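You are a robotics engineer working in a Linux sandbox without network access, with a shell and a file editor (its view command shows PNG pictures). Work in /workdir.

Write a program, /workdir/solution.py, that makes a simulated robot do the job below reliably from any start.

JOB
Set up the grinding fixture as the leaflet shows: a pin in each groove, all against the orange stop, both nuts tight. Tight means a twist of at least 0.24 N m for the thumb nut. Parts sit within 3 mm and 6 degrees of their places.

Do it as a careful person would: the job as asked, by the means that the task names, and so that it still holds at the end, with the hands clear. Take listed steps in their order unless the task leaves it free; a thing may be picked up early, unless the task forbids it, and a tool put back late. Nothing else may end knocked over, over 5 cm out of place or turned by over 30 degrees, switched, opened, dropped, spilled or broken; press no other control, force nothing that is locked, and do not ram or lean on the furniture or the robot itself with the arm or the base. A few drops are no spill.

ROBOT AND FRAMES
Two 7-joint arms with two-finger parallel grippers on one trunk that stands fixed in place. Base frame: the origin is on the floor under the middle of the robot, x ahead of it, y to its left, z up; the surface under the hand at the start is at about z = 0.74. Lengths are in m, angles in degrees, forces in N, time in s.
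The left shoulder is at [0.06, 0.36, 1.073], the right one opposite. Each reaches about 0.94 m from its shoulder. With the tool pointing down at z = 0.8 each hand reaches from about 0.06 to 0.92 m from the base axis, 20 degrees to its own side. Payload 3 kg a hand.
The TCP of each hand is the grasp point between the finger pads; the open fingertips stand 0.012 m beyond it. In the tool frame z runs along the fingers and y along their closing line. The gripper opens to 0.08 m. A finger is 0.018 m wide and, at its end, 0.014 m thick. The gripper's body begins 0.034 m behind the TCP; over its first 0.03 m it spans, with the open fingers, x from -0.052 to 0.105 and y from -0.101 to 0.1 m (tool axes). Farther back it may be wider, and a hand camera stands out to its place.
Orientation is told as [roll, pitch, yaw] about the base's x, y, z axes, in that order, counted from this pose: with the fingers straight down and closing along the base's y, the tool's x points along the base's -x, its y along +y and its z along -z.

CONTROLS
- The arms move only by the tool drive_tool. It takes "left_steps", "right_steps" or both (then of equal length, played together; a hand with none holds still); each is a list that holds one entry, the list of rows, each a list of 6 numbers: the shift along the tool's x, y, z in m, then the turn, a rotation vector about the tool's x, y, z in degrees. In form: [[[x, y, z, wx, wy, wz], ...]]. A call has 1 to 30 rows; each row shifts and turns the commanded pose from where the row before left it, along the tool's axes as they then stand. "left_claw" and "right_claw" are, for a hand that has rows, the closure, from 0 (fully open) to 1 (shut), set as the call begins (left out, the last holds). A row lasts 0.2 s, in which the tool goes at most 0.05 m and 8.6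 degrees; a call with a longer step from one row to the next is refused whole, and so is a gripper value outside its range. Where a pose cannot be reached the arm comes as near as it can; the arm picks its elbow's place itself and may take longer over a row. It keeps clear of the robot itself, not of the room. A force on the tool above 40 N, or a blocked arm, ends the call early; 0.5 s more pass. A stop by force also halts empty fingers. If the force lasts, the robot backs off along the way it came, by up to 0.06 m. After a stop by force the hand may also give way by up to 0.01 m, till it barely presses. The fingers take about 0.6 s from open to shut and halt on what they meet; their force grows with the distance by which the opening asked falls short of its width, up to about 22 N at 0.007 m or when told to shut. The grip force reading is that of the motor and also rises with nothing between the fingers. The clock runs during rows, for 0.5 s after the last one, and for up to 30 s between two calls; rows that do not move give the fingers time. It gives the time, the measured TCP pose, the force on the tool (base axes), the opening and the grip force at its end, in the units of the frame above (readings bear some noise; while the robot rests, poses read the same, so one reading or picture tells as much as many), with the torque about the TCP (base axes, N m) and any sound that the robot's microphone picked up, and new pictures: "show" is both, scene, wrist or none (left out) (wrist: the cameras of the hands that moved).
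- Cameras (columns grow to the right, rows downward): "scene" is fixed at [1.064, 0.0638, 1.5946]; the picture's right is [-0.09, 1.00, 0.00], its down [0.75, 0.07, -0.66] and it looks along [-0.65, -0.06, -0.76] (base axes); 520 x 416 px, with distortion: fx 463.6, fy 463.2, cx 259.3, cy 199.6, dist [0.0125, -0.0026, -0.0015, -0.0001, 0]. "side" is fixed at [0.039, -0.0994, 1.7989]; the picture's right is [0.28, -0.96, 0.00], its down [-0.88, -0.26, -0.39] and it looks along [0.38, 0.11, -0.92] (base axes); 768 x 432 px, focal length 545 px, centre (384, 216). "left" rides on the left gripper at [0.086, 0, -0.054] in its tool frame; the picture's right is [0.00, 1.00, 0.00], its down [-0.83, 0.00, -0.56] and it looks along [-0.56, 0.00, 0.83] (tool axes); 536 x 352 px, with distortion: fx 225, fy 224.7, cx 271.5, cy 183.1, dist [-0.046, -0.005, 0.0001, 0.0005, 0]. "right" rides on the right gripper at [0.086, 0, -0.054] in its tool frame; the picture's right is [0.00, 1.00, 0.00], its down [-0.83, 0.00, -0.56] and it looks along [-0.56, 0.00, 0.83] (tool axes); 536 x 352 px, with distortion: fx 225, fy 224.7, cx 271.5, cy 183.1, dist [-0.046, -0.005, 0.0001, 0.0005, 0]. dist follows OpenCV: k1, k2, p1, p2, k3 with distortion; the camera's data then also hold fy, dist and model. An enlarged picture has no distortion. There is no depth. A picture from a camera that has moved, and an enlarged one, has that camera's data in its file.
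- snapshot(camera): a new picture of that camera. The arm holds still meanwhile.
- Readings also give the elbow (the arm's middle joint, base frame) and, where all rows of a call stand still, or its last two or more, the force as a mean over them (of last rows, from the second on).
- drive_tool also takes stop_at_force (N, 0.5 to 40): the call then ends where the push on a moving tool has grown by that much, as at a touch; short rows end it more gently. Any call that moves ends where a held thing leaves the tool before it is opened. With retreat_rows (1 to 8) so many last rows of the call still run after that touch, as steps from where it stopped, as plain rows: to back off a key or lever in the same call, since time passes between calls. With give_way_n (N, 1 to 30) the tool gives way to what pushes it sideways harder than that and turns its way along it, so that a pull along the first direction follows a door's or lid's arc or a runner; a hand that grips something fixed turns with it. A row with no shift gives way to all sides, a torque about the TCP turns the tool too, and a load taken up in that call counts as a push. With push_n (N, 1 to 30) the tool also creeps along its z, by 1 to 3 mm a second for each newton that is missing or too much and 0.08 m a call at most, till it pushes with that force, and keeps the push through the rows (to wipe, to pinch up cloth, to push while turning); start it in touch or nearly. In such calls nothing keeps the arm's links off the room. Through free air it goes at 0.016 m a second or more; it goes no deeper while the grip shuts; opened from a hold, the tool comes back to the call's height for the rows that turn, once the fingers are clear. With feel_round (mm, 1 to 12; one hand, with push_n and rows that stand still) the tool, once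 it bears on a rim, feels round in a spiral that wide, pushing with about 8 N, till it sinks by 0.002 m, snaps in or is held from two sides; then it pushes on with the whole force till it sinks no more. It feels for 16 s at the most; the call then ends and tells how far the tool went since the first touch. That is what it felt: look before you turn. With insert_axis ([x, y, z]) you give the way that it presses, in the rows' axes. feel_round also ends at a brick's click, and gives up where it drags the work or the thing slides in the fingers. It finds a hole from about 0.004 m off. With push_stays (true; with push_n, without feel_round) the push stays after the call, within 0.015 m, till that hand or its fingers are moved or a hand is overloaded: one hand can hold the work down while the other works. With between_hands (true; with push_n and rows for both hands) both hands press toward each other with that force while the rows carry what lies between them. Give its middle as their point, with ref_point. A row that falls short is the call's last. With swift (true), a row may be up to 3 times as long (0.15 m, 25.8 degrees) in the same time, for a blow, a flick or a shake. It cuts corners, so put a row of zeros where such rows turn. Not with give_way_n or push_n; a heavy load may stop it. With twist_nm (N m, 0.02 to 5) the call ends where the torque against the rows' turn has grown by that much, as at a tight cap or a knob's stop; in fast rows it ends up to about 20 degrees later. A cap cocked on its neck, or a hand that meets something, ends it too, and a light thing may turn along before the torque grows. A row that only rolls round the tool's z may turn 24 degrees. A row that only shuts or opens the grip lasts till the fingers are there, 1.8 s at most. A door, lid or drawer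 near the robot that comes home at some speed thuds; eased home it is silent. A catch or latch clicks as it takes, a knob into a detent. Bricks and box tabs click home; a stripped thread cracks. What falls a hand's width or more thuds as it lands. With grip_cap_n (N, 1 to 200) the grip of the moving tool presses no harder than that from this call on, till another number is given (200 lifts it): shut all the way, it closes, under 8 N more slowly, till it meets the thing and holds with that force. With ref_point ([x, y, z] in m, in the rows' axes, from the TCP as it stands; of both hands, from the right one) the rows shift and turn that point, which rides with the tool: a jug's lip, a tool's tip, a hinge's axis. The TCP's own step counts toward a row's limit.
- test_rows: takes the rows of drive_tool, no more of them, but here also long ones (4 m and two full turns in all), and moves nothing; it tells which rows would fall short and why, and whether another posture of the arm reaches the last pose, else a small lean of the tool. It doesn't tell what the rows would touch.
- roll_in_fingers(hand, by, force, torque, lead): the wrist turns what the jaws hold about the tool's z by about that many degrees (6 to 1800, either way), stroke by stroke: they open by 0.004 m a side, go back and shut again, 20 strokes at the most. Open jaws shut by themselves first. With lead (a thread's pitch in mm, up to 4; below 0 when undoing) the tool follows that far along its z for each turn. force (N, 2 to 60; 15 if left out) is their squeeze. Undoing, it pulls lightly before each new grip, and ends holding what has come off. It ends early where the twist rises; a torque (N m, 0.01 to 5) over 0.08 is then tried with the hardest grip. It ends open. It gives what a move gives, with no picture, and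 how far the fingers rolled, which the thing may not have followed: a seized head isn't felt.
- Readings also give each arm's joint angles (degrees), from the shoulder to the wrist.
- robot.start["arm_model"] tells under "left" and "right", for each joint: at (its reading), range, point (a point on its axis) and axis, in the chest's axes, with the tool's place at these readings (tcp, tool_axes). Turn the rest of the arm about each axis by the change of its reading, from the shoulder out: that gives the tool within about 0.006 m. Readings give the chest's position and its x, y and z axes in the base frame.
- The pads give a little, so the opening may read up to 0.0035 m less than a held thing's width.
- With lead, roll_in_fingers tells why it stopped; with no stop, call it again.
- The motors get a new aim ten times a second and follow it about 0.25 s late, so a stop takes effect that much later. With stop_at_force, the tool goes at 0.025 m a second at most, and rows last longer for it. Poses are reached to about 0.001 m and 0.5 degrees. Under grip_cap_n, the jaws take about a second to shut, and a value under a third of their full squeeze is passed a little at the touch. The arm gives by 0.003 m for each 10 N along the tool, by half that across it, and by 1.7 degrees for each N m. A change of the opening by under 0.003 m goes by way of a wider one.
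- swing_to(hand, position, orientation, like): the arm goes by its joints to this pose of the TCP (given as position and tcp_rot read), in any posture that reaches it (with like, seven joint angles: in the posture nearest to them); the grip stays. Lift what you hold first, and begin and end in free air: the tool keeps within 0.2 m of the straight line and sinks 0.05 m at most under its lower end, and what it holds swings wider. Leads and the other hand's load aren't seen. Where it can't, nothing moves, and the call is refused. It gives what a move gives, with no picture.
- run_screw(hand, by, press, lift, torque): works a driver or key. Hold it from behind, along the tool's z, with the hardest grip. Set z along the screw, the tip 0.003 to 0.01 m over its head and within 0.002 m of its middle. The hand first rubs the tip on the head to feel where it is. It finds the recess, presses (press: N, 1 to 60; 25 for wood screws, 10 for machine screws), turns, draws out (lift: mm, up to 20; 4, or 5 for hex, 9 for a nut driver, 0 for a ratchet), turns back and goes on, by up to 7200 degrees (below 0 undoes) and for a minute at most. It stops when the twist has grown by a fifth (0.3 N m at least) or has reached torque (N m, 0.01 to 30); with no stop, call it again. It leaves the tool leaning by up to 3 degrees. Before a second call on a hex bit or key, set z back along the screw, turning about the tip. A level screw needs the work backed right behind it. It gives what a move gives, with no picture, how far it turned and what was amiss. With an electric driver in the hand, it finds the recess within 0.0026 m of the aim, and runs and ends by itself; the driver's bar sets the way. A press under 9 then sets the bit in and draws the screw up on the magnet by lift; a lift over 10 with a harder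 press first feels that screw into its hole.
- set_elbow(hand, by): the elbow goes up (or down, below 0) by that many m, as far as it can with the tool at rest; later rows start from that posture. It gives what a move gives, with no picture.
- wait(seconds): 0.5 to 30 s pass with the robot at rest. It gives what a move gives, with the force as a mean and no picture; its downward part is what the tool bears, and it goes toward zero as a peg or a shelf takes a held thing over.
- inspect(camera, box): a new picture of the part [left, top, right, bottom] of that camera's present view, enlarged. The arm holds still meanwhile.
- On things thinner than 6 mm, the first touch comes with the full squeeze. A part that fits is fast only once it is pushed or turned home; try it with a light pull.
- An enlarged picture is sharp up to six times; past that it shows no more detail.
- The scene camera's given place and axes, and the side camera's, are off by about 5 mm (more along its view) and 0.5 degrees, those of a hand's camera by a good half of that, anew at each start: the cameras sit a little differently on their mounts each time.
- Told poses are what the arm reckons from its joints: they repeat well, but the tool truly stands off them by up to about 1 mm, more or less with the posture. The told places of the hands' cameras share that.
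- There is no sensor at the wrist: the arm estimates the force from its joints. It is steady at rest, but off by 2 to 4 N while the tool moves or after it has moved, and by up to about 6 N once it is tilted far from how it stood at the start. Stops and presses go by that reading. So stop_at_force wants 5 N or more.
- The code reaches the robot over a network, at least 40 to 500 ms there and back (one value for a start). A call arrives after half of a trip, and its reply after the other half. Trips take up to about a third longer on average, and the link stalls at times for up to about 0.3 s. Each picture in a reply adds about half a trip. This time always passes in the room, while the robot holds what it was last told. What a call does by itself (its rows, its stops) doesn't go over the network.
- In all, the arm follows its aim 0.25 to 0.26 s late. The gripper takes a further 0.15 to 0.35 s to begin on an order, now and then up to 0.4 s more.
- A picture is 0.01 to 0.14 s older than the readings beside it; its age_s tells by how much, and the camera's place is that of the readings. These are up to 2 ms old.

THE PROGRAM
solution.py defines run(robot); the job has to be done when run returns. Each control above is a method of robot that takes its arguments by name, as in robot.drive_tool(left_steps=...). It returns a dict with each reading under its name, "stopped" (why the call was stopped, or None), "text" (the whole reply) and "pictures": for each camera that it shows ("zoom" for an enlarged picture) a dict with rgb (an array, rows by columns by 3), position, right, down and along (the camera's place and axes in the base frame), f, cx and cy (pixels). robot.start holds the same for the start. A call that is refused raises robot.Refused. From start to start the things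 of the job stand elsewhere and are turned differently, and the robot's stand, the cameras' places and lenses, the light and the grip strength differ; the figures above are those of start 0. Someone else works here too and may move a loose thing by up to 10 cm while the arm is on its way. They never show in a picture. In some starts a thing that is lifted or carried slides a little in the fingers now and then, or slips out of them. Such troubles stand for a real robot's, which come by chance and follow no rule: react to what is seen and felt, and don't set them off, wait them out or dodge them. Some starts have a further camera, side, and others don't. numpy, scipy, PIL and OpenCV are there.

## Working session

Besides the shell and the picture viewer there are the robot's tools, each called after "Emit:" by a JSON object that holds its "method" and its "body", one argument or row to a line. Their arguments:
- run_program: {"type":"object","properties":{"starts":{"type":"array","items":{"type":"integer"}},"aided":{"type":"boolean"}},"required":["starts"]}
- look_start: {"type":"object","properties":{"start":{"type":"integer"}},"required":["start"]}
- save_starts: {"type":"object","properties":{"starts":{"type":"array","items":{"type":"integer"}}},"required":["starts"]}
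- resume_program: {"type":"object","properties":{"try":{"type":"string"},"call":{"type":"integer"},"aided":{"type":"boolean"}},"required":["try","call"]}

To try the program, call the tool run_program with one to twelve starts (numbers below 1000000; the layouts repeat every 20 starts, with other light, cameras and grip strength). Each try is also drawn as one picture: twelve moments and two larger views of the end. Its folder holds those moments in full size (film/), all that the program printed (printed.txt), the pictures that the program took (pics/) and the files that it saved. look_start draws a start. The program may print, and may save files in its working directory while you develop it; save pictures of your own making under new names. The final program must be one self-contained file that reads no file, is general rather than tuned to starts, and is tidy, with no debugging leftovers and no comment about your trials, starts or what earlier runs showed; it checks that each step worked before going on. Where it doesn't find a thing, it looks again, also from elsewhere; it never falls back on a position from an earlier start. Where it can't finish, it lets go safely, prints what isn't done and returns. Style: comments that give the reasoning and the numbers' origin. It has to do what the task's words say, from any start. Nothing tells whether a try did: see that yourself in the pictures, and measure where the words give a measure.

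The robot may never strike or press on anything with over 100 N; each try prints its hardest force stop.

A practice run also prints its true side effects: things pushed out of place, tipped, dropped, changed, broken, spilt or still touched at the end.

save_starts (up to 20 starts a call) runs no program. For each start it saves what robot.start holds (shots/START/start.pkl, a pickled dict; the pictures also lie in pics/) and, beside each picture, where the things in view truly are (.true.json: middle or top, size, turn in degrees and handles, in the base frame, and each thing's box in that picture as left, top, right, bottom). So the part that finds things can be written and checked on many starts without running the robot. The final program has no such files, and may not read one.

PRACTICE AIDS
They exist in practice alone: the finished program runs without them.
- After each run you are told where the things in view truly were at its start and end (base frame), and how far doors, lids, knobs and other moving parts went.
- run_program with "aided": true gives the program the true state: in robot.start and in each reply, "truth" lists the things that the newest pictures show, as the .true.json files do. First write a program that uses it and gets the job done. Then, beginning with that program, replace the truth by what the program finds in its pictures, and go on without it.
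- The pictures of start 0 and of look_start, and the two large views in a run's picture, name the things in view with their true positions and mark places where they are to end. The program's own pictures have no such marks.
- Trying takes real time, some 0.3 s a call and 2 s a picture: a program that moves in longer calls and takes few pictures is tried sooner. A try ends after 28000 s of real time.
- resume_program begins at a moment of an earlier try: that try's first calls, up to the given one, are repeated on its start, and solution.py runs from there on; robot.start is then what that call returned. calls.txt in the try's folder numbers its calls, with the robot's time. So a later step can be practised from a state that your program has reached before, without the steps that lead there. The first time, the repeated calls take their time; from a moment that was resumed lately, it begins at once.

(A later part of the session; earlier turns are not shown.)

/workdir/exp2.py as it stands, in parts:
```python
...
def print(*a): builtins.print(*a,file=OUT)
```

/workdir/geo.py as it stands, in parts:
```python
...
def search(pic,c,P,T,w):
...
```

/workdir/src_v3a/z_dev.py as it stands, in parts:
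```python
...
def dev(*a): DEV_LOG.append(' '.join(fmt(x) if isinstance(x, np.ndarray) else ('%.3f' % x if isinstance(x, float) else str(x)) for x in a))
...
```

Emit:
{"method": "run_program", "body": {
  "starts": [200,201,202,203,204,205,206,207,208,209,210,211]
}}

```text
start 200: the program ran to its end; ended at 1518 s after 551 calls; force stops 0; side effects: none; picture: runs/034_start200/film.png
truly, at the start (base frame, m): steel dowel middle [0.313, 0.123, 0.756], turned 120.0 degrees; steel dowel middle [0.614, 0.42, 0.756], turned 34.0 degrees; steel dowel middle [0.633, 0.166, 0.756], turned 76.0 degrees; steel dowel middle [0.413, 0.089, 0.756], turned -173.0 degrees; grooved vee bar middle [0.499, -0.352, 0.751], turned -63.0 degrees; grooved vee bar middle [0.321, -0.194, 0.751], turned 81.0 degrees; orange end stop middle [0.42, -0.174, 0.761], turned -134.0 degrees; pin blank middle [0.542, 0.351, 0.767], turned -108.0 degrees; pin blank middle [0.539, 0.322, 0.767], turned -108.0 degrees; pin blank middle [0.527, 0.297, 0.767], turned -108.0 degrees; pin blank middle [0.516, 0.271, 0.767], turned -108.0 degrees; pin blank middle [0.512, 0.243, 0.767], turned -108.0 degrees; pin blank middle [0.501, 0.217, 0.767], turned -108.0 degrees; brass clamp bar middle [0.628, -0.225, 0.748], turned -51.0 degrees; spacer collar middle [0.517, -0.176, 0.748], turned 136.0 degrees; spacer collar middle [0.334, -0.057, 0.748], turned -3.0 degrees
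truly, at the end (base frame, m): steel dowel middle [0.492, -0.051, 0.76], turned 79.0 degrees; steel dowel middle [0.492, 0.101, 0.76], turned -49.0 degrees; steel dowel middle [0.568, 0.101, 0.76], turned 120.0 degrees; steel dowel middle [0.568, -0.051, 0.76], turned 136.0 degrees; grooved vee bar middle [0.569, 0.025, 0.767], turned -90.0 degrees; grooved vee bar middle [0.492, 0.025, 0.767], turned 90.0 degrees; orange end stop middle [0.613, 0.025, 0.765], turned -90.0 degrees; pin blank middle [0.531, -0.008, 0.777], turned -90.0 degrees; pin blank middle [0.531, 0.036, 0.777], turned 90.0 degrees; pin blank middle [0.531, 0.08, 0.777], turned -90.0 degrees; pin blank middle [0.531, 0.058, 0.777], turned -90.0 degrees; pin blank middle [0.531, 0.014, 0.777], turned 90.0 degrees; pin blank middle [0.531, -0.03, 0.777], turned -90.0 degrees; brass clamp bar middle [0.53, 0.025, 0.788], turned -90.0 degrees; spacer collar middle [0.529, -0.051, 0.804], turned 161.0 degrees; spacer collar middle [0.53, 0.101, 0.804], turned -8.0 degrees
Setback: the thumb nut slipped out of the fingers.
The fixture is set up.

start 201: the program ran to its end; ended at 1269 s after 510 calls; force stops 0; side effects: none; picture: runs/034_start201/film.png
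truly, at the start (base frame, m): steel dowel middle [0.469, 0.42, 0.756], turned 174.0 degrees; steel dowel middle [0.437, 0.087, 0.756], turned -4.0 degrees; steel dowel middle [0.513, 0.041, 0.756], turned -177.0 degrees; steel dowel middle [0.81, 0.273, 0.756], turned 135.0 degrees; grooved vee bar middle [0.636, -0.214, 0.751], turned -80.0 degrees; grooved vee bar middle [0.789, -0.102, 0.751], turned -89.0 degrees; orange end stop middle [0.524, -0.127, 0.761], turned -17.0 degrees; pin blank middle [0.615, 0.333, 0.767], turned -91.0 degrees; pin blank middle [0.62, 0.305, 0.767], turned -91.0 degrees; pin blank middle [0.617, 0.277, 0.767], turned -91.0 degrees; pin blank middle [0.613, 0.249, 0.767], turned -91.0 degrees; pin blank middle [0.619, 0.221, 0.767], turned -91.0 degrees; pin blank middle [0.615, 0.193, 0.767], turned -91.0 degrees; brass clamp bar middle [0.768, -0.269, 0.748], turned 17.0 degrees; spacer collar middle [0.485, 0.102, 0.748], turned -86.0 degrees; spacer collar middle [0.721, -0.157, 0.748], turned 102.0 degrees
truly, at the end (base frame, m): steel dowel middle [0.592, -0.051, 0.76], turned 93.0 degrees; steel dowel middle [0.668, 0.101, 0.76], turned 101.0 degrees; steel dowel middle [0.668, -0.051, 0.76], turned 59.0 degrees; steel dowel middle [0.592, 0.101, 0.76], turned 155.0 degrees; grooved vee bar middle [0.668, 0.024, 0.767], turned -90.0 degrees; grooved vee bar middle [0.592, 0.025, 0.767], turned -90.0 degrees; orange end stop middle [0.713, 0.025, 0.765], turned 90.0 degrees; pin blank middle [0.631, 0.014, 0.777], turned -90.0 degrees; pin blank middle [0.631, 0.036, 0.777], turned 90.0 degrees; pin blank middle [0.631, -0.008, 0.777], turned -90.0 degrees; pin blank middle [0.631, 0.058, 0.777], turned -90.0 degrees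; pin blank middle [0.631, 0.08, 0.777], turned 90.0 degrees; pin blank middle [0.631, -0.03, 0.777], turned -90.0 degrees; brass clamp bar middle [0.63, 0.026, 0.788], turned 90.0 degrees; spacer collar middle [0.63, 0.101, 0.803], turned -115.0 degrees; spacer collar middle [0.629, -0.051, 0.804], turned 133.0 degrees
The fixture is set up.

start 202: the program ran to its end; ended at 7191 s after 2575 calls; force stops 0; side effects: pf nut1 on the floor; picture: runs/034_start202/film.png
truly, at the start (base frame, m): steel dowel middle [0.794, 0.345, 0.756], turned 91.0 degrees; steel dowel middle [0.721, 0.446, 0.756], turned 159.0 degrees; steel dowel middle [0.683, 0.36, 0.756], turned -40.0 degrees; steel dowel middle [0.54, -0.024, 0.756], turned 148.0 degrees; grooved vee bar middle [0.718, -0.275, 0.751], turned -87.0 degrees; grooved vee bar middle [0.813, -0.222, 0.751], turned -72.0 degrees; orange end stop middle [0.669, -0.343, 0.761], turned -83.0 degrees; pin blank middle [0.686, 0.313, 0.767], turned -95.0 degrees; pin blank middle [0.69, 0.284, 0.767], turned -95.0 degrees; pin blank middle [0.684, 0.256, 0.767], turned -95.0 degrees; pin blank middle [0.679, 0.229, 0.767], turned -95.0 degrees; pin blank middle [0.682, 0.2, 0.767], turned -95.0 degrees; pin blank middle [0.677, 0.173, 0.767], turned -95.0 degrees; brass clamp bar middle [0.52, -0.297, 0.748], turned -64.0 degrees; spacer collar middle [0.545, 0.151, 0.748], turned 164.0 degrees; spacer collar middle [0.682, -0.133, 0.748], turned -32.0 degrees
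truly, at the end (base frame, m): steel dowel middle [0.642, 0.101, 0.76], turned 56.0 degrees; steel dowel middle [0.642, -0.051, 0.76], turned 48.0 degrees; steel dowel middle [0.718, 0.101, 0.76], turned 33.0 degrees; steel dowel middle [0.718, -0.051, 0.76], turned 10.0 degrees; grooved vee bar middle [0.718, 0.024, 0.767], turned -90.0 degrees; grooved vee bar middle [0.643, 0.025, 0.767], turned -90.0 degrees; orange end stop middle [0.763, 0.024, 0.765], turned -90.0 degrees; pin blank middle [0.681, -0.03, 0.777], turned -91.0 degrees; pin blank middle [0.681, 0.036, 0.777], turned 89.0 degrees; pin blank middle [0.681, 0.014, 0.777], turned -91.0 degrees; pin blank middle [0.68, 0.058, 0.777], turned -91.0 degrees; pin blank middle [0.681, 0.08, 0.777], turned -91.0 degrees; pin blank middle [0.681, -0.008, 0.777], turned -91.0 degrees; brass clamp bar middle [0.681, 0.025, 0.788], turned -90.0 degrees; spacer collar middle [0.68, 0.101, 0.804], turned 143.0 degrees; spacer collar middle [0.68, -0.051, 0.804], turned -12.0 degrees
Setback: the dowel is not where it was.
Setback: the dowel slipped out of the fingers.
Setback: the vee bar is not where it was.
Setback: the vee bar slipped out of the fingers.
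Setback: the thumb nut slipped out of the fingers.
Setback: the thumb nut is nowhere to be seen.
Setback: the thumb nut is nowhere to be seen.
Setback: the thumb nut is nowhere to be seen.
Setback: the thumb nut is nowhere to be seen.
Setback: the thumb nut is nowhere to be seen.
Setback: the thumb nut is nowhere to be seen.
Setback: the thumb nut is nowhere to be seen.
Setback: the thumb nut is nowhere to be seen.
Setback: the thumb nut is nowhere to be seen.
Setback: the thumb nut is nowhere to be seen.
Setback: the thumb nut is nowhere to be seen.
Setback: the thumb nut is nowhere to be seen.
Setback: the thumb nut is nowhere to be seen.
Setback: the thumb nut is nowhere to be seen.
Setback: the thumb nut is nowhere to be seen.
Setback: the thumb nut is nowhere to be seen.
Setback: the thumb nut is nowhere to be seen.
Setback: the thumb nut is nowhere to be seen.
Setback: the thumb nut is nowhere to be seen.
Setback: the thumb nut is nowhere to be seen.
Not done: these are not fitted: thumb nut, thumb nut.
Not done: the nuts are not tight.

start 203: the program ran to its end; ended at 1217 s after 517 calls; force stops 0; side effects: none; picture: runs/034_start203/film.png
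truly, at the start (base frame, m): steel dowel middle [0.422, 0.105, 0.756], turned 43.0 degrees; steel dowel middle [0.588, 0.416, 0.756], turned -177.0 degrees; steel dowel middle [0.47, 0.111, 0.756], turned 71.0 degrees; steel dowel middle [0.467, 0.04, 0.756], turned -108.0 degrees; grooved vee bar middle [0.452, -0.342, 0.751], turned 76.0 degrees; grooved vee bar middle [0.791, -0.322, 0.751], turned 4.0 degrees; orange end stop middle [0.645, -0.255, 0.761], turned 91.0 degrees; pin blank middle [0.591, 0.29, 0.767], turned -97.0 degrees; pin blank middle [0.593, 0.261, 0.767], turned -97.0 degrees; pin blank middle [0.587, 0.234, 0.767], turned -97.0 degrees; pin blank middle [0.58, 0.206, 0.767], turned -97.0 degrees; pin blank middle [0.583, 0.178, 0.767], turned -97.0 degrees; pin blank middle [0.576, 0.151, 0.767], turned -97.0 degrees; brass clamp bar middle [0.569, -0.335, 0.748], turned -108.0 degrees; spacer collar middle [0.685, -0.176, 0.748], turned -101.0 degrees; spacer collar middle [0.385, -0.2, 0.748], turned 10.0 degrees
truly, at the end (base frame, m): steel dowel middle [0.542, -0.101, 0.76], turned 10.0 degrees; steel dowel middle [0.542, 0.051, 0.76], turned 102.0 degrees; steel dowel middle [0.618, -0.101, 0.76], turned 28.0 degrees; steel dowel middle [0.618, 0.051, 0.76], turned -67.0 degrees; grooved vee bar middle [0.618, -0.026, 0.767], turned 90.0 degrees; grooved vee bar middle [0.542, -0.025, 0.767], turned 90.0 degrees; orange end stop middle [0.663, -0.025, 0.765], turned 90.0 degrees; pin blank middle [0.581, 0.008, 0.777], turned -91.0 degrees; pin blank middle [0.581, 0.03, 0.777], turned -91.0 degrees; pin blank middle [0.581, -0.058, 0.777], turned -91.0 degrees; pin blank middle [0.581, -0.014, 0.777], turned -91.0 degrees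; pin blank middle [0.581, -0.036, 0.777], turned 89.0 degrees; pin blank middle [0.581, -0.08, 0.777], turned -91.0 degrees; brass clamp bar middle [0.579, -0.026, 0.788], turned -90.0 degrees; spacer collar middle [0.58, 0.051, 0.804], turned 4.0 degrees; spacer collar middle [0.58, -0.101, 0.804], turned 30.0 degrees
The fixture is set up.

start 204: the program ran to its end; ended at 1222 s after 502 calls; force stops 0; side effects: none; picture: runs/034_start204/film.png
truly, at the start (base frame, m): steel dowel middle [0.675, 0.419, 0.756], turned 134.0 degrees; steel dowel middle [0.513, 0.156, 0.756], turned -126.0 degrees; steel dowel middle [0.609, -0.111, 0.756], turned 148.0 degrees; steel dowel middle [0.724, 0.183, 0.756], turned -43.0 degrees; grooved vee bar middle [0.651, -0.236, 0.751], turned -84.0 degrees; grooved vee bar middle [0.713, -0.227, 0.751], turned 91.0 degrees; orange end stop middle [0.479, -0.207, 0.761], turned -23.0 degrees; pin blank middle [0.63, 0.355, 0.767], turned -104.0 degrees; pin blank middle [0.629, 0.326, 0.767], turned -104.0 degrees; pin blank middle [0.619, 0.3, 0.767], turned -104.0 degrees; pin blank middle [0.61, 0.273, 0.767], turned -104.0 degrees; pin blank middle [0.608, 0.245, 0.767], turned -104.0 degrees; pin blank middle [0.599, 0.218, 0.767], turned -104.0 degrees; brass clamp bar middle [0.598, -0.235, 0.748], turned -89.0 degrees; spacer collar middle [0.784, 0.085, 0.748], turned -134.0 degrees; spacer collar middle [0.751, -0.123, 0.748], turned -2.0 degrees
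truly, at the end (base frame, m): steel dowel middle [0.592, 0.101, 0.76], turned 56.0 degrees; steel dowel middle [0.592, -0.051, 0.76], turned -175.0 degrees; steel dowel middle [0.668, -0.051, 0.76], turned -44.0 degrees; steel dowel middle [0.668, 0.101, 0.76], turned 63.0 degrees; grooved vee bar middle [0.592, 0.025, 0.767], turned -90.0 degrees; grooved vee bar middle [0.668, 0.026, 0.767], turned 90.0 degrees; orange end stop middle [0.713, 0.025, 0.765], turned 90.0 degrees; pin blank middle [0.631, -0.008, 0.777], turned -89.0 degrees; pin blank middle [0.631, 0.014, 0.777], turned 91.0 degrees; pin blank middle [0.631, 0.058, 0.777], turned -89.0 degrees; pin blank middle [0.631, 0.036, 0.777], turned -89.0 degrees; pin blank middle [0.631, 0.08, 0.777], turned -89.0 degrees; pin blank middle [0.631, -0.03, 0.777], turned -89.0 degrees; brass clamp bar middle [0.63, 0.025, 0.788], turned -90.0 degrees; spacer collar middle [0.63, 0.101, 0.804], turned 151.0 degrees; spacer collar middle [0.631, -0.051, 0.804], turned -37.0 degrees
The fixture is set up.

start 205: the program ran to its end; ended at 1293 s after 500 calls; force stops 0; side effects: none; picture: runs/034_start205/film.png
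truly, at the start (base frame, m): steel dowel middle [0.422, 0.047, 0.756], turned 45.0 degrees; steel dowel middle [0.508, -0.01, 0.756], turned -172.0 degrees; steel dowel middle [0.599, 0.118, 0.756], turned -2.0 degrees; steel dowel middle [0.531, -0.165, 0.756], turned -139.0 degrees; grooved vee bar middle [0.639, -0.262, 0.751], turned -75.0 degrees; grooved vee bar middle [0.729, -0.38, 0.751], turned -85.0 degrees; orange end stop middle [0.53, -0.29, 0.761], turned -94.0 degrees; pin blank middle [0.686, 0.318, 0.767], turned -114.0 degrees; pin blank middle [0.68, 0.29, 0.767], turned -114.0 degrees; pin blank middle [0.666, 0.266, 0.767], turned -114.0 degrees; pin blank middle [0.652, 0.242, 0.767], turned -114.0 degrees; pin blank middle [0.646, 0.213, 0.767], turned -114.0 degrees; pin blank middle [0.632, 0.189, 0.767], turned -114.0 degrees; brass clamp bar middle [0.489, -0.319, 0.748], turned -88.0 degrees; spacer collar middle [0.701, -0.166, 0.748], turned 76.0 degrees; spacer collar middle [0.463, -0.168, 0.748], turned -10.0 degrees
truly, at the end (base frame, m): steel dowel middle [0.592, -0.101, 0.76], turned 15.0 degrees; steel dowel middle [0.668, 0.051, 0.76], turned -57.0 degrees; steel dowel middle [0.592, 0.051, 0.76], turned 2.0 degrees; steel dowel middle [0.668, -0.101, 0.76], turned 136.0 degrees; grooved vee bar middle [0.592, -0.025, 0.767], turned -90.0 degrees; grooved vee bar middle [0.668, -0.025, 0.767], turned -90.0 degrees; orange end stop middle [0.713, -0.025, 0.765], turned -90.0 degrees; pin blank middle [0.631, -0.08, 0.777], turned -90.0 degrees; pin blank middle [0.631, -0.058, 0.777], turned 90.0 degrees; pin blank middle [0.631, 0.03, 0.777], turned -90.0 degrees; pin blank middle [0.631, 0.008, 0.777], turned -90.0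 degrees; pin blank middle [0.631, -0.014, 0.777], turned 90.0 degrees; pin blank middle [0.631, -0.036, 0.777], turned -90.0 degrees; brass clamp bar middle [0.63, -0.025, 0.788], turned -90.0 degrees; spacer collar middle [0.63, -0.101, 0.804], turned 66.0 degrees; spacer collar middle [0.63, 0.052, 0.804], turned 11.0 degrees
The fixture is set up.

start 206: the program ran to its end; ended at 1212 s after 500 calls; force stops 0; side effects: none; picture: runs/034_start206/film.png
truly, at the start (base frame, m): steel dowel middle [0.522, 0.182, 0.756], turned -114.0 degrees; steel dowel middle [0.709, 0.128, 0.756], turned -43.0 degrees; steel dowel middle [0.68, 0.302, 0.756], turned 27.0 degrees; steel dowel middle [0.64, 0.224, 0.756], turned -140.0 degrees; grooved vee bar middle [0.713, -0.325, 0.751], turned -102.0 degrees; grooved vee bar middle [0.832, -0.408, 0.751], turned 51.0 degrees; orange end stop middle [0.633, -0.333, 0.761], turned -115.0 degrees; pin blank middle [0.791, 0.265, 0.767], turned -76.0 degrees; pin blank middle [0.803, 0.24, 0.767], turned -76.0 degrees; pin blank middle [0.807, 0.212, 0.767], turned -76.0 degrees; pin blank middle [0.811, 0.184, 0.767], turned -76.0 degrees; pin blank middle [0.824, 0.158, 0.767], turned -76.0 degrees; pin blank middle [0.828, 0.13, 0.767], turned -76.0 degrees; brass clamp bar middle [0.6, -0.183, 0.748], turned -3.0 degrees; spacer collar middle [0.522, -0.101, 0.748], turned -38.0 degrees; spacer collar middle [0.522, -0.252, 0.748], turned -4.0 degrees
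truly, at the end (base frame, m): steel dowel middle [0.692, -0.101, 0.76], turned 171.0 degrees; steel dowel middle [0.768, -0.101, 0.76], turned 82.0 degrees; steel dowel middle [0.692, 0.051, 0.76], turned -41.0 degrees; steel dowel middle [0.768, 0.051, 0.76], turned -35.0 degrees; grooved vee bar middle [0.692, -0.025, 0.767], turned -90.0 degrees; grooved vee bar middle [0.768, -0.025, 0.767], turned 90.0 degrees; orange end stop middle [0.813, -0.025, 0.765], turned 90.0 degrees; pin blank middle [0.731, -0.058, 0.777], turned -90.0 degrees; pin blank middle [0.731, 0.03, 0.777], turned -90.0 degrees; pin blank middle [0.731, 0.008, 0.777], turned -90.0 degrees; pin blank middle [0.731, -0.036, 0.777], turned -90.0 degrees; pin blank middle [0.731, -0.014, 0.777], turned -90.0 degrees; pin blank middle [0.731, -0.08, 0.777], turned -90.0 degrees; brass clamp bar middle [0.73, -0.025, 0.788], turned 90.0 degrees; spacer collar middle [0.73, -0.1, 0.804], turned -23.0 degrees; spacer collar middle [0.73, 0.051, 0.804], turned 110.0 degrees
The fixture is set up.

start 207: the program ran to its end; ended at 1321 s after 513 calls; force stops 0; side effects: none; picture: runs/034_start207/film.png
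truly, at the start (base frame, m): steel dowel middle [0.749, 0.11, 0.756], turned 105.0 degrees; steel dowel middle [0.607, 0.073, 0.756], turned 139.0 degrees; steel dowel middle [0.649, 0.392, 0.756], turned 31.0 degrees; steel dowel middle [0.653, 0.112, 0.756], turned 82.0 degrees; grooved vee bar middle [0.774, -0.275, 0.751], turned 95.0 degrees; grooved vee bar middle [0.892, -0.37, 0.751], turned -57.0 degrees; orange end stop middle [0.582, -0.352, 0.761], turned -159.0 degrees; pin blank middle [0.763, 0.316, 0.767], turned -90.0 degrees; pin blank middle [0.769, 0.288, 0.767], turned -90.0 degrees; pin blank middle [0.766, 0.26, 0.767], turned -90.0 degrees; pin blank middle [0.763, 0.232, 0.767], turned -90.0 degrees; pin blank middle [0.769, 0.204, 0.767], turned -90.0 degrees; pin blank middle [0.767, 0.176, 0.767], turned -90.0 degrees; brass clamp bar middle [0.703, -0.246, 0.748], turned -93.0 degrees; spacer collar middle [0.828, -0.263, 0.748], turned -85.0 degrees; spacer collar middle [0.56, -0.149, 0.748], turned 144.0 degrees
truly, at the end (base frame, m): steel dowel middle [0.691, 0.051, 0.76], turned -84.0 degrees; steel dowel middle [0.768, -0.1, 0.76], turned 10.0 degrees; steel dowel middle [0.692, -0.101, 0.76], turned -70.0 degrees; steel dowel middle [0.768, 0.052, 0.76], turned -165.0 degrees; grooved vee bar middle [0.768, -0.024, 0.767], turned 90.0 degrees; grooved vee bar middle [0.692, -0.024, 0.767], turned -90.0 degrees; orange end stop middle [0.813, -0.025, 0.765], turned 90.0 degrees; pin blank middle [0.73, -0.079, 0.777], turned -90.0 degrees; pin blank middle [0.731, 0.031, 0.777], turned -90.0 degrees; pin blank middle [0.73, 0.009, 0.777], turned -90.0 degrees; pin blank middle [0.731, -0.057, 0.777], turned -90.0 degrees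; pin blank middle [0.73, -0.013, 0.777], turned -90.0 degrees; pin blank middle [0.73, -0.035, 0.777], turned -90.0 degrees; brass clamp bar middle [0.73, -0.024, 0.788], turned -90.0 degrees; spacer collar middle [0.73, 0.052, 0.804], turned -130.0 degrees; spacer collar middle [0.73, -0.101, 0.803], turned 163.0 degrees
The fixture is set up.

start 208: the program ran to its end; ended at 1251 s after 525 calls; force stops 0; side effects: none; picture: runs/034_start208/film.png
truly, at the start (base frame, m): steel dowel middle [0.788, 0.181, 0.756], turned -143.0 degrees; steel dowel middle [0.545, 0.121, 0.756], turned -32.0 degrees; steel dowel middle [0.462, 0.007, 0.756], turned 84.0 degrees; steel dowel middle [0.766, -0.113, 0.756], turned -169.0 degrees; grooved vee bar middle [0.663, -0.326, 0.751], turned 93.0 degrees; grooved vee bar middle [0.835, -0.405, 0.751], turned -105.0 degrees; orange end stop middle [0.444, -0.332, 0.761], turned 111.0 degrees; pin blank middle [0.64, 0.211, 0.767], turned -84.0 degrees; pin blank middle [0.649, 0.184, 0.767], turned -84.0 degrees; pin blank middle [0.65, 0.156, 0.767], turned -84.0 degrees; pin blank middle [0.65, 0.127, 0.767], turned -84.0 degrees; pin blank middle [0.659, 0.1, 0.767], turned -84.0 degrees; pin blank middle [0.659, 0.072, 0.767], turned -84.0 degrees; brass clamp bar middle [0.614, -0.317, 0.748], turned -92.0 degrees; spacer collar middle [0.552, -0.388, 0.748], turned -167.0 degrees; spacer collar middle [0.505, -0.266, 0.748], turned -41.0 degrees
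truly, at the end (base frame, m): steel dowel middle [0.592, 0.001, 0.76], turned -157.0 degrees; steel dowel middle [0.667, 0.001, 0.76], turned 98.0 degrees; steel dowel middle [0.592, -0.151, 0.76], turned 114.0 degrees; steel dowel middle [0.668, -0.151, 0.76], turned 128.0 degrees; grooved vee bar middle [0.667, -0.075, 0.767], turned 90.0 degrees; grooved vee bar middle [0.592, -0.075, 0.767], turned -90.0 degrees; orange end stop middle [0.713, -0.075, 0.765], turned 90.0 degrees; pin blank middle [0.63, -0.02, 0.777], turned -90.0 degrees; pin blank middle [0.63, -0.042, 0.777], turned 90.0 degrees; pin blank middle [0.63, -0.064, 0.777], turned -90.0 degrees; pin blank middle [0.631, -0.13, 0.777], turned -90.0 degrees; pin blank middle [0.631, -0.086, 0.777], turned 90.0 degrees; pin blank middle [0.631, -0.108, 0.777], turned 90.0 degrees; brass clamp bar middle [0.63, -0.075, 0.788], turned -90.0 degrees; spacer collar middle [0.629, 0.001, 0.804], turned -122.0 degrees; spacer collar middle [0.629, -0.151, 0.804], turned -11.0 degrees
The fixture is set up.

start 209: the program ran to its end; ended at 1381 s after 499 calls; force stops 0; side effects: none; picture: runs/034_start209/film.png
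truly, at the start (base frame, m): steel dowel middle [0.55, 0.342, 0.756], turned 110.0 degrees; steel dowel middle [0.557, 0.19, 0.756], turned -48.0 degrees; steel dowel middle [0.759, 0.272, 0.756], turned 62.0 degrees; steel dowel middle [0.488, 0.093, 0.756], turned -85.0 degrees; grooved vee bar middle [0.608, -0.225, 0.751], turned -98.0 degrees; grooved vee bar middle [0.727, -0.337, 0.751], turned -35.0 degrees; orange end stop middle [0.536, -0.17, 0.761], turned -112.0 degrees; pin blank middle [0.656, 0.354, 0.767], turned -90.0 degrees; pin blank middle [0.661, 0.326, 0.767], turned -90.0 degrees; pin blank middle [0.658, 0.298, 0.767], turned -90.0 degrees; pin blank middle [0.655, 0.27, 0.767], turned -90.0 degrees; pin blank middle [0.661, 0.242, 0.767], turned -90.0 degrees; pin blank middle [0.658, 0.214, 0.767], turned -90.0 degrees; brass clamp bar middle [0.78, 0.005, 0.748], turned 85.0 degrees; spacer collar middle [0.489, -0.041, 0.748], turned -77.0 degrees; spacer collar middle [0.496, -0.273, 0.748], turned 173.0 degrees
truly, at the end (base frame, m): steel dowel middle [0.592, -0.051, 0.76], turned 34.0 degrees; steel dowel middle [0.668, 0.101, 0.76], turned 11.0 degrees; steel dowel middle [0.592, 0.101, 0.76], turned 71.0 degrees; steel dowel middle [0.668, -0.051, 0.76], turned 148.0 degrees; grooved vee bar middle [0.592, 0.025, 0.767], turned -90.0 degrees; grooved vee bar middle [0.668, 0.026, 0.767], turned 90.0 degrees; orange end stop middle [0.713, 0.026, 0.765], turned -90.0 degrees; pin blank middle [0.63, -0.008, 0.777], turned -90.0 degrees; pin blank middle [0.63, 0.014, 0.777], turned 90.0 degrees; pin blank middle [0.63, 0.036, 0.777], turned -90.0 degrees; pin blank middle [0.63, 0.058, 0.777], turned -90.0 degrees; pin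 blank middle [0.63, 0.08, 0.777], turned 90.0 degrees; pin blank middle [0.631, -0.03, 0.777], turned -90.0 degrees; brass clamp bar middle [0.63, 0.025, 0.788], turned 90.0 degrees; spacer collar middle [0.63, -0.051, 0.804], turned -42.0 degrees; spacer collar middle [0.629, 0.102, 0.804], turned -152.0 degrees
The fixture is set up.

start 210: the program ran to its end; ended at 1495 s after 600 calls; force stops 0; side effects: none; picture: runs/034_start210/film.png
truly, at the start (base frame, m): steel dowel middle [0.469, 0.156, 0.756], turned 60.0 degrees; steel dowel middle [0.396, 0.38, 0.756], turned -160.0 degrees; steel dowel middle [0.687, 0.301, 0.756], turned 122.0 degrees; steel dowel middle [0.518, 0.4, 0.756], turned 20.0 degrees; grooved vee bar middle [0.653, -0.318, 0.751], turned -87.0 degrees; grooved vee bar middle [0.731, -0.261, 0.751], turned -94.0 degrees; orange end stop middle [0.453, -0.23, 0.761], turned -149.0 degrees; pin blank middle [0.573, 0.314, 0.767], turned -92.0 degrees; pin blank middle [0.578, 0.285, 0.767], turned -92.0 degrees; pin blank middle [0.574, 0.257, 0.767], turned -92.0 degrees; pin blank middle [0.569, 0.23, 0.767], turned -92.0 degrees; pin blank middle [0.574, 0.201, 0.767], turned -92.0 degrees; pin blank middle [0.57, 0.174, 0.767], turned -92.0 degrees; brass clamp bar middle [0.556, -0.226, 0.748], turned -89.0 degrees; spacer collar middle [0.425, 0.148, 0.748], turned 150.0 degrees; spacer collar middle [0.617, -0.128, 0.748], turned -50.0 degrees
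truly, at the end (base frame, m): steel dowel middle [0.618, -0.051, 0.76], turned 159.0 degrees; steel dowel middle [0.542, 0.101, 0.76], turned 126.0 degrees; steel dowel middle [0.618, 0.101, 0.76], turned 127.0 degrees; steel dowel middle [0.542, -0.051, 0.76], turned -55.0 degrees; grooved vee bar middle [0.542, 0.025, 0.767], turned -90.0 degrees; grooved vee bar middle [0.618, 0.025, 0.767], turned -90.0 degrees; orange end stop middle [0.663, 0.025, 0.765], turned -90.0 degrees; pin blank middle [0.58, -0.008, 0.777], turned -90.0 degrees; pin blank middle [0.581, 0.036, 0.777], turned -90.0 degrees; pin blank middle [0.581, 0.014, 0.777], turned 90.0 degrees; pin blank middle [0.581, 0.058, 0.777], turned -90.0 degrees; pin blank middle [0.581, 0.08, 0.777], turned 90.0 degrees; pin blank middle [0.581, -0.03, 0.777], turned -90.0 degrees; brass clamp bar middle [0.58, 0.025, 0.788], turned -90.0 degrees; spacer collar middle [0.579, 0.101, 0.804], turned 135.0 degrees; spacer collar middle [0.58, -0.051, 0.804], turned -40.0 degrees
Setback: the pin slipped out of the fingers.
The fixture is set up.

start 211: the program ran to its end; ended at 1820 s after 636 calls; force stops 0; side effects: none; picture: runs/034_start211/film.png
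truly, at the start (base frame, m): steel dowel middle [0.69, 0.35, 0.756], turned 119.0 degrees; steel dowel middle [0.576, -0.04, 0.756], turned -131.0 degrees; steel dowel middle [0.662, 0.209, 0.756], turned -22.0 degrees; steel dowel middle [0.534, 0.04, 0.756], turned -89.0 degrees; grooved vee bar middle [0.767, -0.341, 0.751], turned -85.0 degrees; grooved vee bar middle [0.83, -0.376, 0.751], turned 98.0 degrees; orange end stop middle [0.61, -0.331, 0.761], turned 98.0 degrees; pin blank middle [0.79, 0.232, 0.767], turned -83.0 degrees; pin blank middle [0.799, 0.205, 0.767], turned -83.0 degrees; pin blank middle [0.799, 0.177, 0.767], turned -83.0 degrees; pin blank middle [0.799, 0.149, 0.767], turned -83.0 degrees; pin blank middle [0.808, 0.122, 0.767], turned -83.0 degrees; pin blank middle [0.809, 0.094, 0.767], turned -83.0 degrees; brass clamp bar middle [0.701, -0.359, 0.748], turned -80.0 degrees; spacer collar middle [0.512, -0.29, 0.748], turned 20.0 degrees; spacer collar middle [0.592, -0.445, 0.748], turned 106.0 degrees
truly, at the end (base frame, m): steel dowel middle [0.692, 0.001, 0.76], turned 49.0 degrees; steel dowel middle [0.768, -0.151, 0.76], turned 33.0 degrees; steel dowel middle [0.692, -0.151, 0.76], turned -132.0 degrees; steel dowel middle [0.768, 0.001, 0.76], turned 101.0 degrees; grooved vee bar middle [0.768, -0.075, 0.767], turned -90.0 degrees; grooved vee bar middle [0.692, -0.075, 0.767], turned 90.0 degrees; orange end stop middle [0.813, -0.075, 0.765], turned 90.0 degrees; pin blank middle [0.731, -0.108, 0.777], turned -90.0 degrees; pin blank middle [0.731, -0.086, 0.777], turned -90.0 degrees; pin blank middle [0.731, -0.13, 0.777], turned -90.0 degrees; pin blank middle [0.731, -0.064, 0.777], turned -90.0 degrees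; pin blank middle [0.731, -0.042, 0.777], turned -90.0 degrees; pin blank middle [0.731, -0.02, 0.777], turned 90.0 degrees; brass clamp bar middle [0.729, -0.075, 0.788], turned -90.0 degrees; spacer collar middle [0.729, -0.151, 0.804], turned 42.0 degrees; spacer collar middle [0.73, 0.001, 0.804], turned 161.0 degrees
Setback: the dowel slipped out of the fingers.
Setback: the vee bar is not where it was.
Setback: the collar slipped out of the fingers.
The fixture is set up.
```

```bash
cd /workdir; grep -n -E "TROUBLE|PLAN thumb" runs/034_start202/dev.txt | head -9 | cut -c1-150; n=$(grep -n "TROUBLE the thumb nut slipped" runs/034_start202/dev.txt | cut -d: -f1); sed -n "$((n-12)),$((n))p" runs/034_start202/dev.txt | cut -c1-260; grep -E "CLUTTER" runs/034_start202/dev.txt | head -2 | cut -c1-300; grep -E "SEEK thumb" runs/034_start202/dev.txt | head -5 | cut -c1-200
```

```text
72:TROUBLE the dowel is not where it was
150:TROUBLE the dowel slipped out of the fingers
221:TROUBLE the vee bar is not where it was
263:TROUBLE the vee bar slipped out of the fingers
578:PLAN thumb nut right 0.006 [ 0.  0. 18.] lean -0.000 at [ 549.  -176.5  740. ]
589:TROUBLE the thumb nut slipped out of the fingers
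665:TROUBLE the thumb nut is nowhere to be seen
739:TROUBLE the thumb nut is nowhere to be seen
818:TROUBLE the thumb nut is nowhere to be seen
CHECK collar 0.871 [ 0.06 -0.04  0.29][-0.1  -0.05 -0.  ]
PLAN thumb nut right 0.006 [ 0.  0. 18.] lean -0.000 at [ 549.  -176.5  740. ]
   #484 t1246 l [ 356.7  407.6 1079.4] [0.0, -0.1, 0.5] F [0.7, 1.6, 1.3] w 0.029 J [-8, -47, -1, 158, 0, 69, -8] E [-11, 34, 135] {}  
   #485 t1250 r [ 549.2 -175.8  854.3] [-0.2, -0.1, 64.8] F [1.2, 0.4, -0.2] w 0.041 J [11, 17, 9, 133, -5, 30, -40] E [22, -31, 135] {'right_claw': 0.48750000000000004}  
LOOK1 thumb nut 0.708 [ 0.55  0.77 -0.01][-0.  0.  0.]
   #487 t1252 r [ 547.5 -175.9  784.6] [-0.2, 0.0, 65.1] F [2.4, 0.7, 0.0] w 0.041 J [13, 27, 7, 132, -9, 22, -38] E [27, -30, 132] {}  
LOOK2 thumb nut 0.623 [ 0.01  0.12 -0.15][-0.  0.  0.]
   #489 t1254 r [ 548.6 -176.1  758.3] [-0.2, 0.0, 65.0] F [2.5, 0.5, 0.4] w 0.041 J [14, 31, 6, 130, -10, 19, -37] E [29, -30, 130] {'stop_at_force': 10}  
   #490 t1256 r [ 548.6 -176.2  758.2] [-0.2, 0.0, 65.0] F [2.3, 0.3, 0.9] w 0.033 J [14, 31, 6, 130, -10, 19, -37] E [29, -30, 130] {'right_claw': 1.0}  
      TEXT heard: thud
   #491 t1265 r [ 626.8 -103.2  843.4] [0.1, 0.1, 68.8] F [2.7, 1.1, -1.6] w 0.000 J [15, 31, 10, 111, -8, 39, -39] E [28, -29, 130] {'stop_at_force': 15} stopped in row 18 (right hand): the held thing left the tool; the commanded pose is now the measured one 
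      TEXT heard: thud
TROUBLE the thumb nut slipped out of the fingers
CLUTTER [ 0.43 -0.58] [1.02 0.63] [([98, 44], [16, 7, 12]), ([100, -45], [1, 1, 12])]
CLUTTER [ 0.43 -0.58] [1.05 0.63] [([101, 44], [11, 16, 12]), ([99, -44], [1, 1, 12]), ([102, -44], [7, 6, 12]), ([103, -37], [4, 4, 12])]
SEEK thumb nut [ 626.97 -102.67  760.  ] 0.115 (0.24, 1, '[642. -28. 781.]') (0.22, 1, '[648. -30. 783.]') (0.22, 1, '[635. -29. 781.]')
SEEK thumb nut [641.77 -29.45 798.12] 0.020 (0.25, 1, '[635. -24. 778.]') (0.23, 1, '[646. -25. 779.]') (0.19, 1, '[648. -27. 780.]')
SEEK thumb nut [635.43  -7.68 794.94] 0.020 (0.25, 1, '[635.  -3. 777.]') (0.21, 1, '[633. -24. 777.]') (0.23, 1, '[646.  -3. 777.]')
SEEK thumb nut [708.88 -34.78 795.44] 0.020 (0.28, 1, '[711. -17. 779.]') (0.25, 1, '[712. -28. 780.]') (0.2, 1, '[712. -22. 779.]')
SEEK thumb nut [680.09  24.54 760.  ] 0.115 (0.3, 1, '[641. -14. 779.]') (0.3, 1, '[646.  29. 779.]') (0.28, 1, '[652. -14. 779.]')
```

View /workdir/runs/034_start202/film.png

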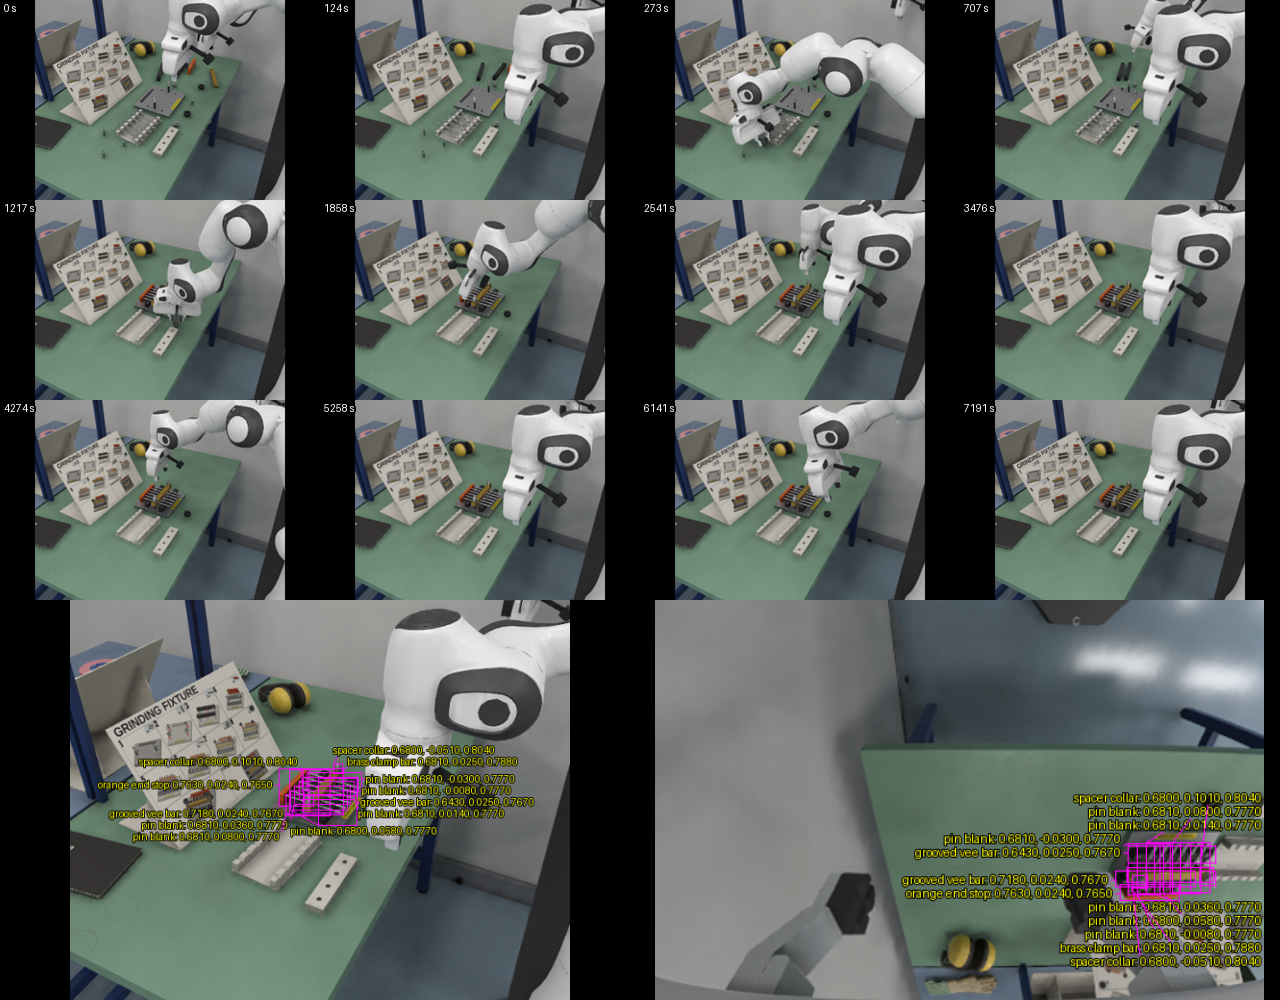

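```bash
cd /workdir && cat > t59.py <<'EOF'
import glob,re,numpy as np
rows=[]
for f in sorted(glob.glob('/workdir/runs/02[0-9]*/dev.txt')+glob.glob('/workdir/runs/03[0-9]*/dev.txt')):
    L=open(f).read().split('\n')
    for i,l in enumerate(L):
        m=re.match(r'TROUBLE the (.*) slipped out',l)
        if not m: continue
        forced=any('FORCED' in x for x in L[max(0,i-8):i])
        t=[x for x in L[max(0,i-6):i] if x.startswith('   #')]
        if not t: continue
        p=np.array(re.search(r'\[(.*?)\]',t[-1])[1].split(),float)
        best=None
        for x in L[i+1:i+400]:
            if x.startswith(('PLAN','TROUBLE','NUDGE')): break
            s=re.match(r'SEEK (.*?) \[.*?\] (0\.0[24]0) \((\S+), (\d), \'\[(.*?)\]',x)
            if s and s[1]==m[1] and (best is None or float(s[3])>best[0]): best=(float(s[3]),int(s[4]),np.array(s[5].split(),float))
        rows.append((m[1],forced,f.split('/')[-2],p,best))
for kind in('thumb nut','collar','dowel'):
    for forced in(False,True):
        print(kind,'forced' if forced else 'real',' '.join('[z%d d%s l%s]'%(p[2]-740,'%d'%np.linalg.norm(b[2][:2]-p[:2]) if b and b[0]>.38 else '?',b[1] if b else '') for k,fo,r,p,b in rows if k==kind and fo==forced))
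import collections; print(collections.Counter(k for k,fo,*_ in rows if not fo))
EOF
python3 t59.py; cat x_drop.py | head -50
```

```text
thumb nut real [z76 d20 l0] [z40 d7 l0] [z39 d13 l0] [z61 d12 l0] [z46 d12 l0] [z40 d23 l0] [z103 d? l1]
thumb nut forced [z66 d1 l0] [z39 d0 l0] [z49 d1 l0] [z39 d0 l0] [z126 d0 l0] [z38 d1 l0] [z55 d25 l2] [z40 d0 l0] [z79 d61 l2] [z68 d20 l1] [z80 d1 l0] [z52 d2 l0] [z48 d0 l0] [z120 d1 l0] [z124 d107 l2] [z125 d39 l2] [z48 d3 l0] [z80 d88 l2] [z39 d0 l0] [z125 d35 l2]
collar real [z37 d20 l0] [z37 d12 l0] [z37 d16 l0] [z77 d16 l0] [z37 d16 l0] [z37 d17 l0] [z37 d9 l0] [z60 d15 l0] [z38 d17 l0] [z49 d15 l0] [z36 d26 l0]
collar forced [z38 d? l] [z64 d0 l0] [z37 d0 l0] [z80 d42 l1] [z49 d0 l0] [z36 d0 l0] [z89 d0 l0] [z78 d0 l0] [z75 d0 l0] [z37 d5 l0] [z37 d0 l0] [z123 d5 l0] [z123 d66 l0] [z93 d0 l0] [z36 d1 l0] [z36 d0 l0] [z36 d0 l0] [z85 d0 l0] [z37 d0 l0] [z50 d0 l0]
dowel real [z113 d15 l0] [z52 d32 l1] [z67 d29 l1] [z88 d21 l0] [z88 d22 l0] [z69 d0 l0] [z88 d20 l0] [z52 d84 l1] [z67 d21 l0] [z53 d2 l0] [z78 d21 l0] [z79 d24 l0] [z96 d90 l1] [z78 d36 l1] [z87 d24 l0] [z51 d37 l1]
dowel forced [z68 d0 l0] [z68 d27 l1] [z88 d17 l1] [z63 d47 l1] [z53 d8 l1] [z60 d4 l0] [z89 d22 l1] [z89 d1 l0] [z52 d14 l1] [z68 d32 l1] [z66 d1 l0] [z51 d18 l1] [z89 d18 l1] [z82 d23 l1] [z68 d0 l0] [z68 d26 l1] [z52 d10 l1] [z80 d14 l1] [z52 d15 l1] [z122 d2 l0]
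Counter({'dowel': 16, 'collar': 11, 'vee bar': 7, 'brass bar': 7, 'thumb nut': 7, 'stop': 6, 'pin': 4})
import random as _r
_call = Hand.call
DROP = {'rng': None, 'plan': {}, 'seen': set(), 'armed': False}
_travel = Workplace.travel
def travel(self, hand, goal, opening=None, alone=True):
    p = hand.part
    if p is not None and id(p) not in DROP['seen']:
        DROP['seen'].add(id(p)); k = p.shape.kind
        n = DROP.setdefault(k, 0); DROP[k] = n + 1
        DROP['armed'] = n in DROP['plan'].get(k, ())
    return _travel(self, hand, goal, opening, alone)
Workplace.travel = travel
def call(self, rows, opening=None, **options):
    if DROP['armed'] and self.part and options.get('stop_at_force') == 15:
        DROP['armed'] = False; n = max(2, int(len(rows) * DROP['rng'].uniform(0.1, 0.9)))
        _call(self, rows[:n], opening, **options)
        part, self.part = self.part, None
        _call(self, [STILL], part.shape.size[1] + 0.005); _call(self, [STILL] * 3); _call(self, [STILL], 0)
        dev('FORCED', part.shape.name, n, len(rows), (self.pose @ self.held)[:3, 3] * 1e3)
        self.part = part; self.check_load('left the tool')
        return _call(self, rows[n:], opening, **options)
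    return _call(self, rows, opening, **options)
Hand.call = call
normal_run = real_run
def real_run(robot):
    rng = DROP['rng'] = _r.Random(int(robot.start['pictures']['left']['rgb'].sum()))
    total = {DOWEL: 4, VEE: 2, STOP: 1, PIN: 6, BRASS: 1, COLLAR: 2, NUT: 2}
    for k in rng.sample(list(total), 3): DROP['plan'][k] = (rng.randrange(total[k]),)
    dev('DROPS', {k.name: v for k, v in DROP['plan'].items()})
    normal_run(robot)
_step = Job.step
def step(self):
    if DEV_CALLS[0] > 1250: raise RuntimeError('cap')
    _step(self)
Job.step = step
```

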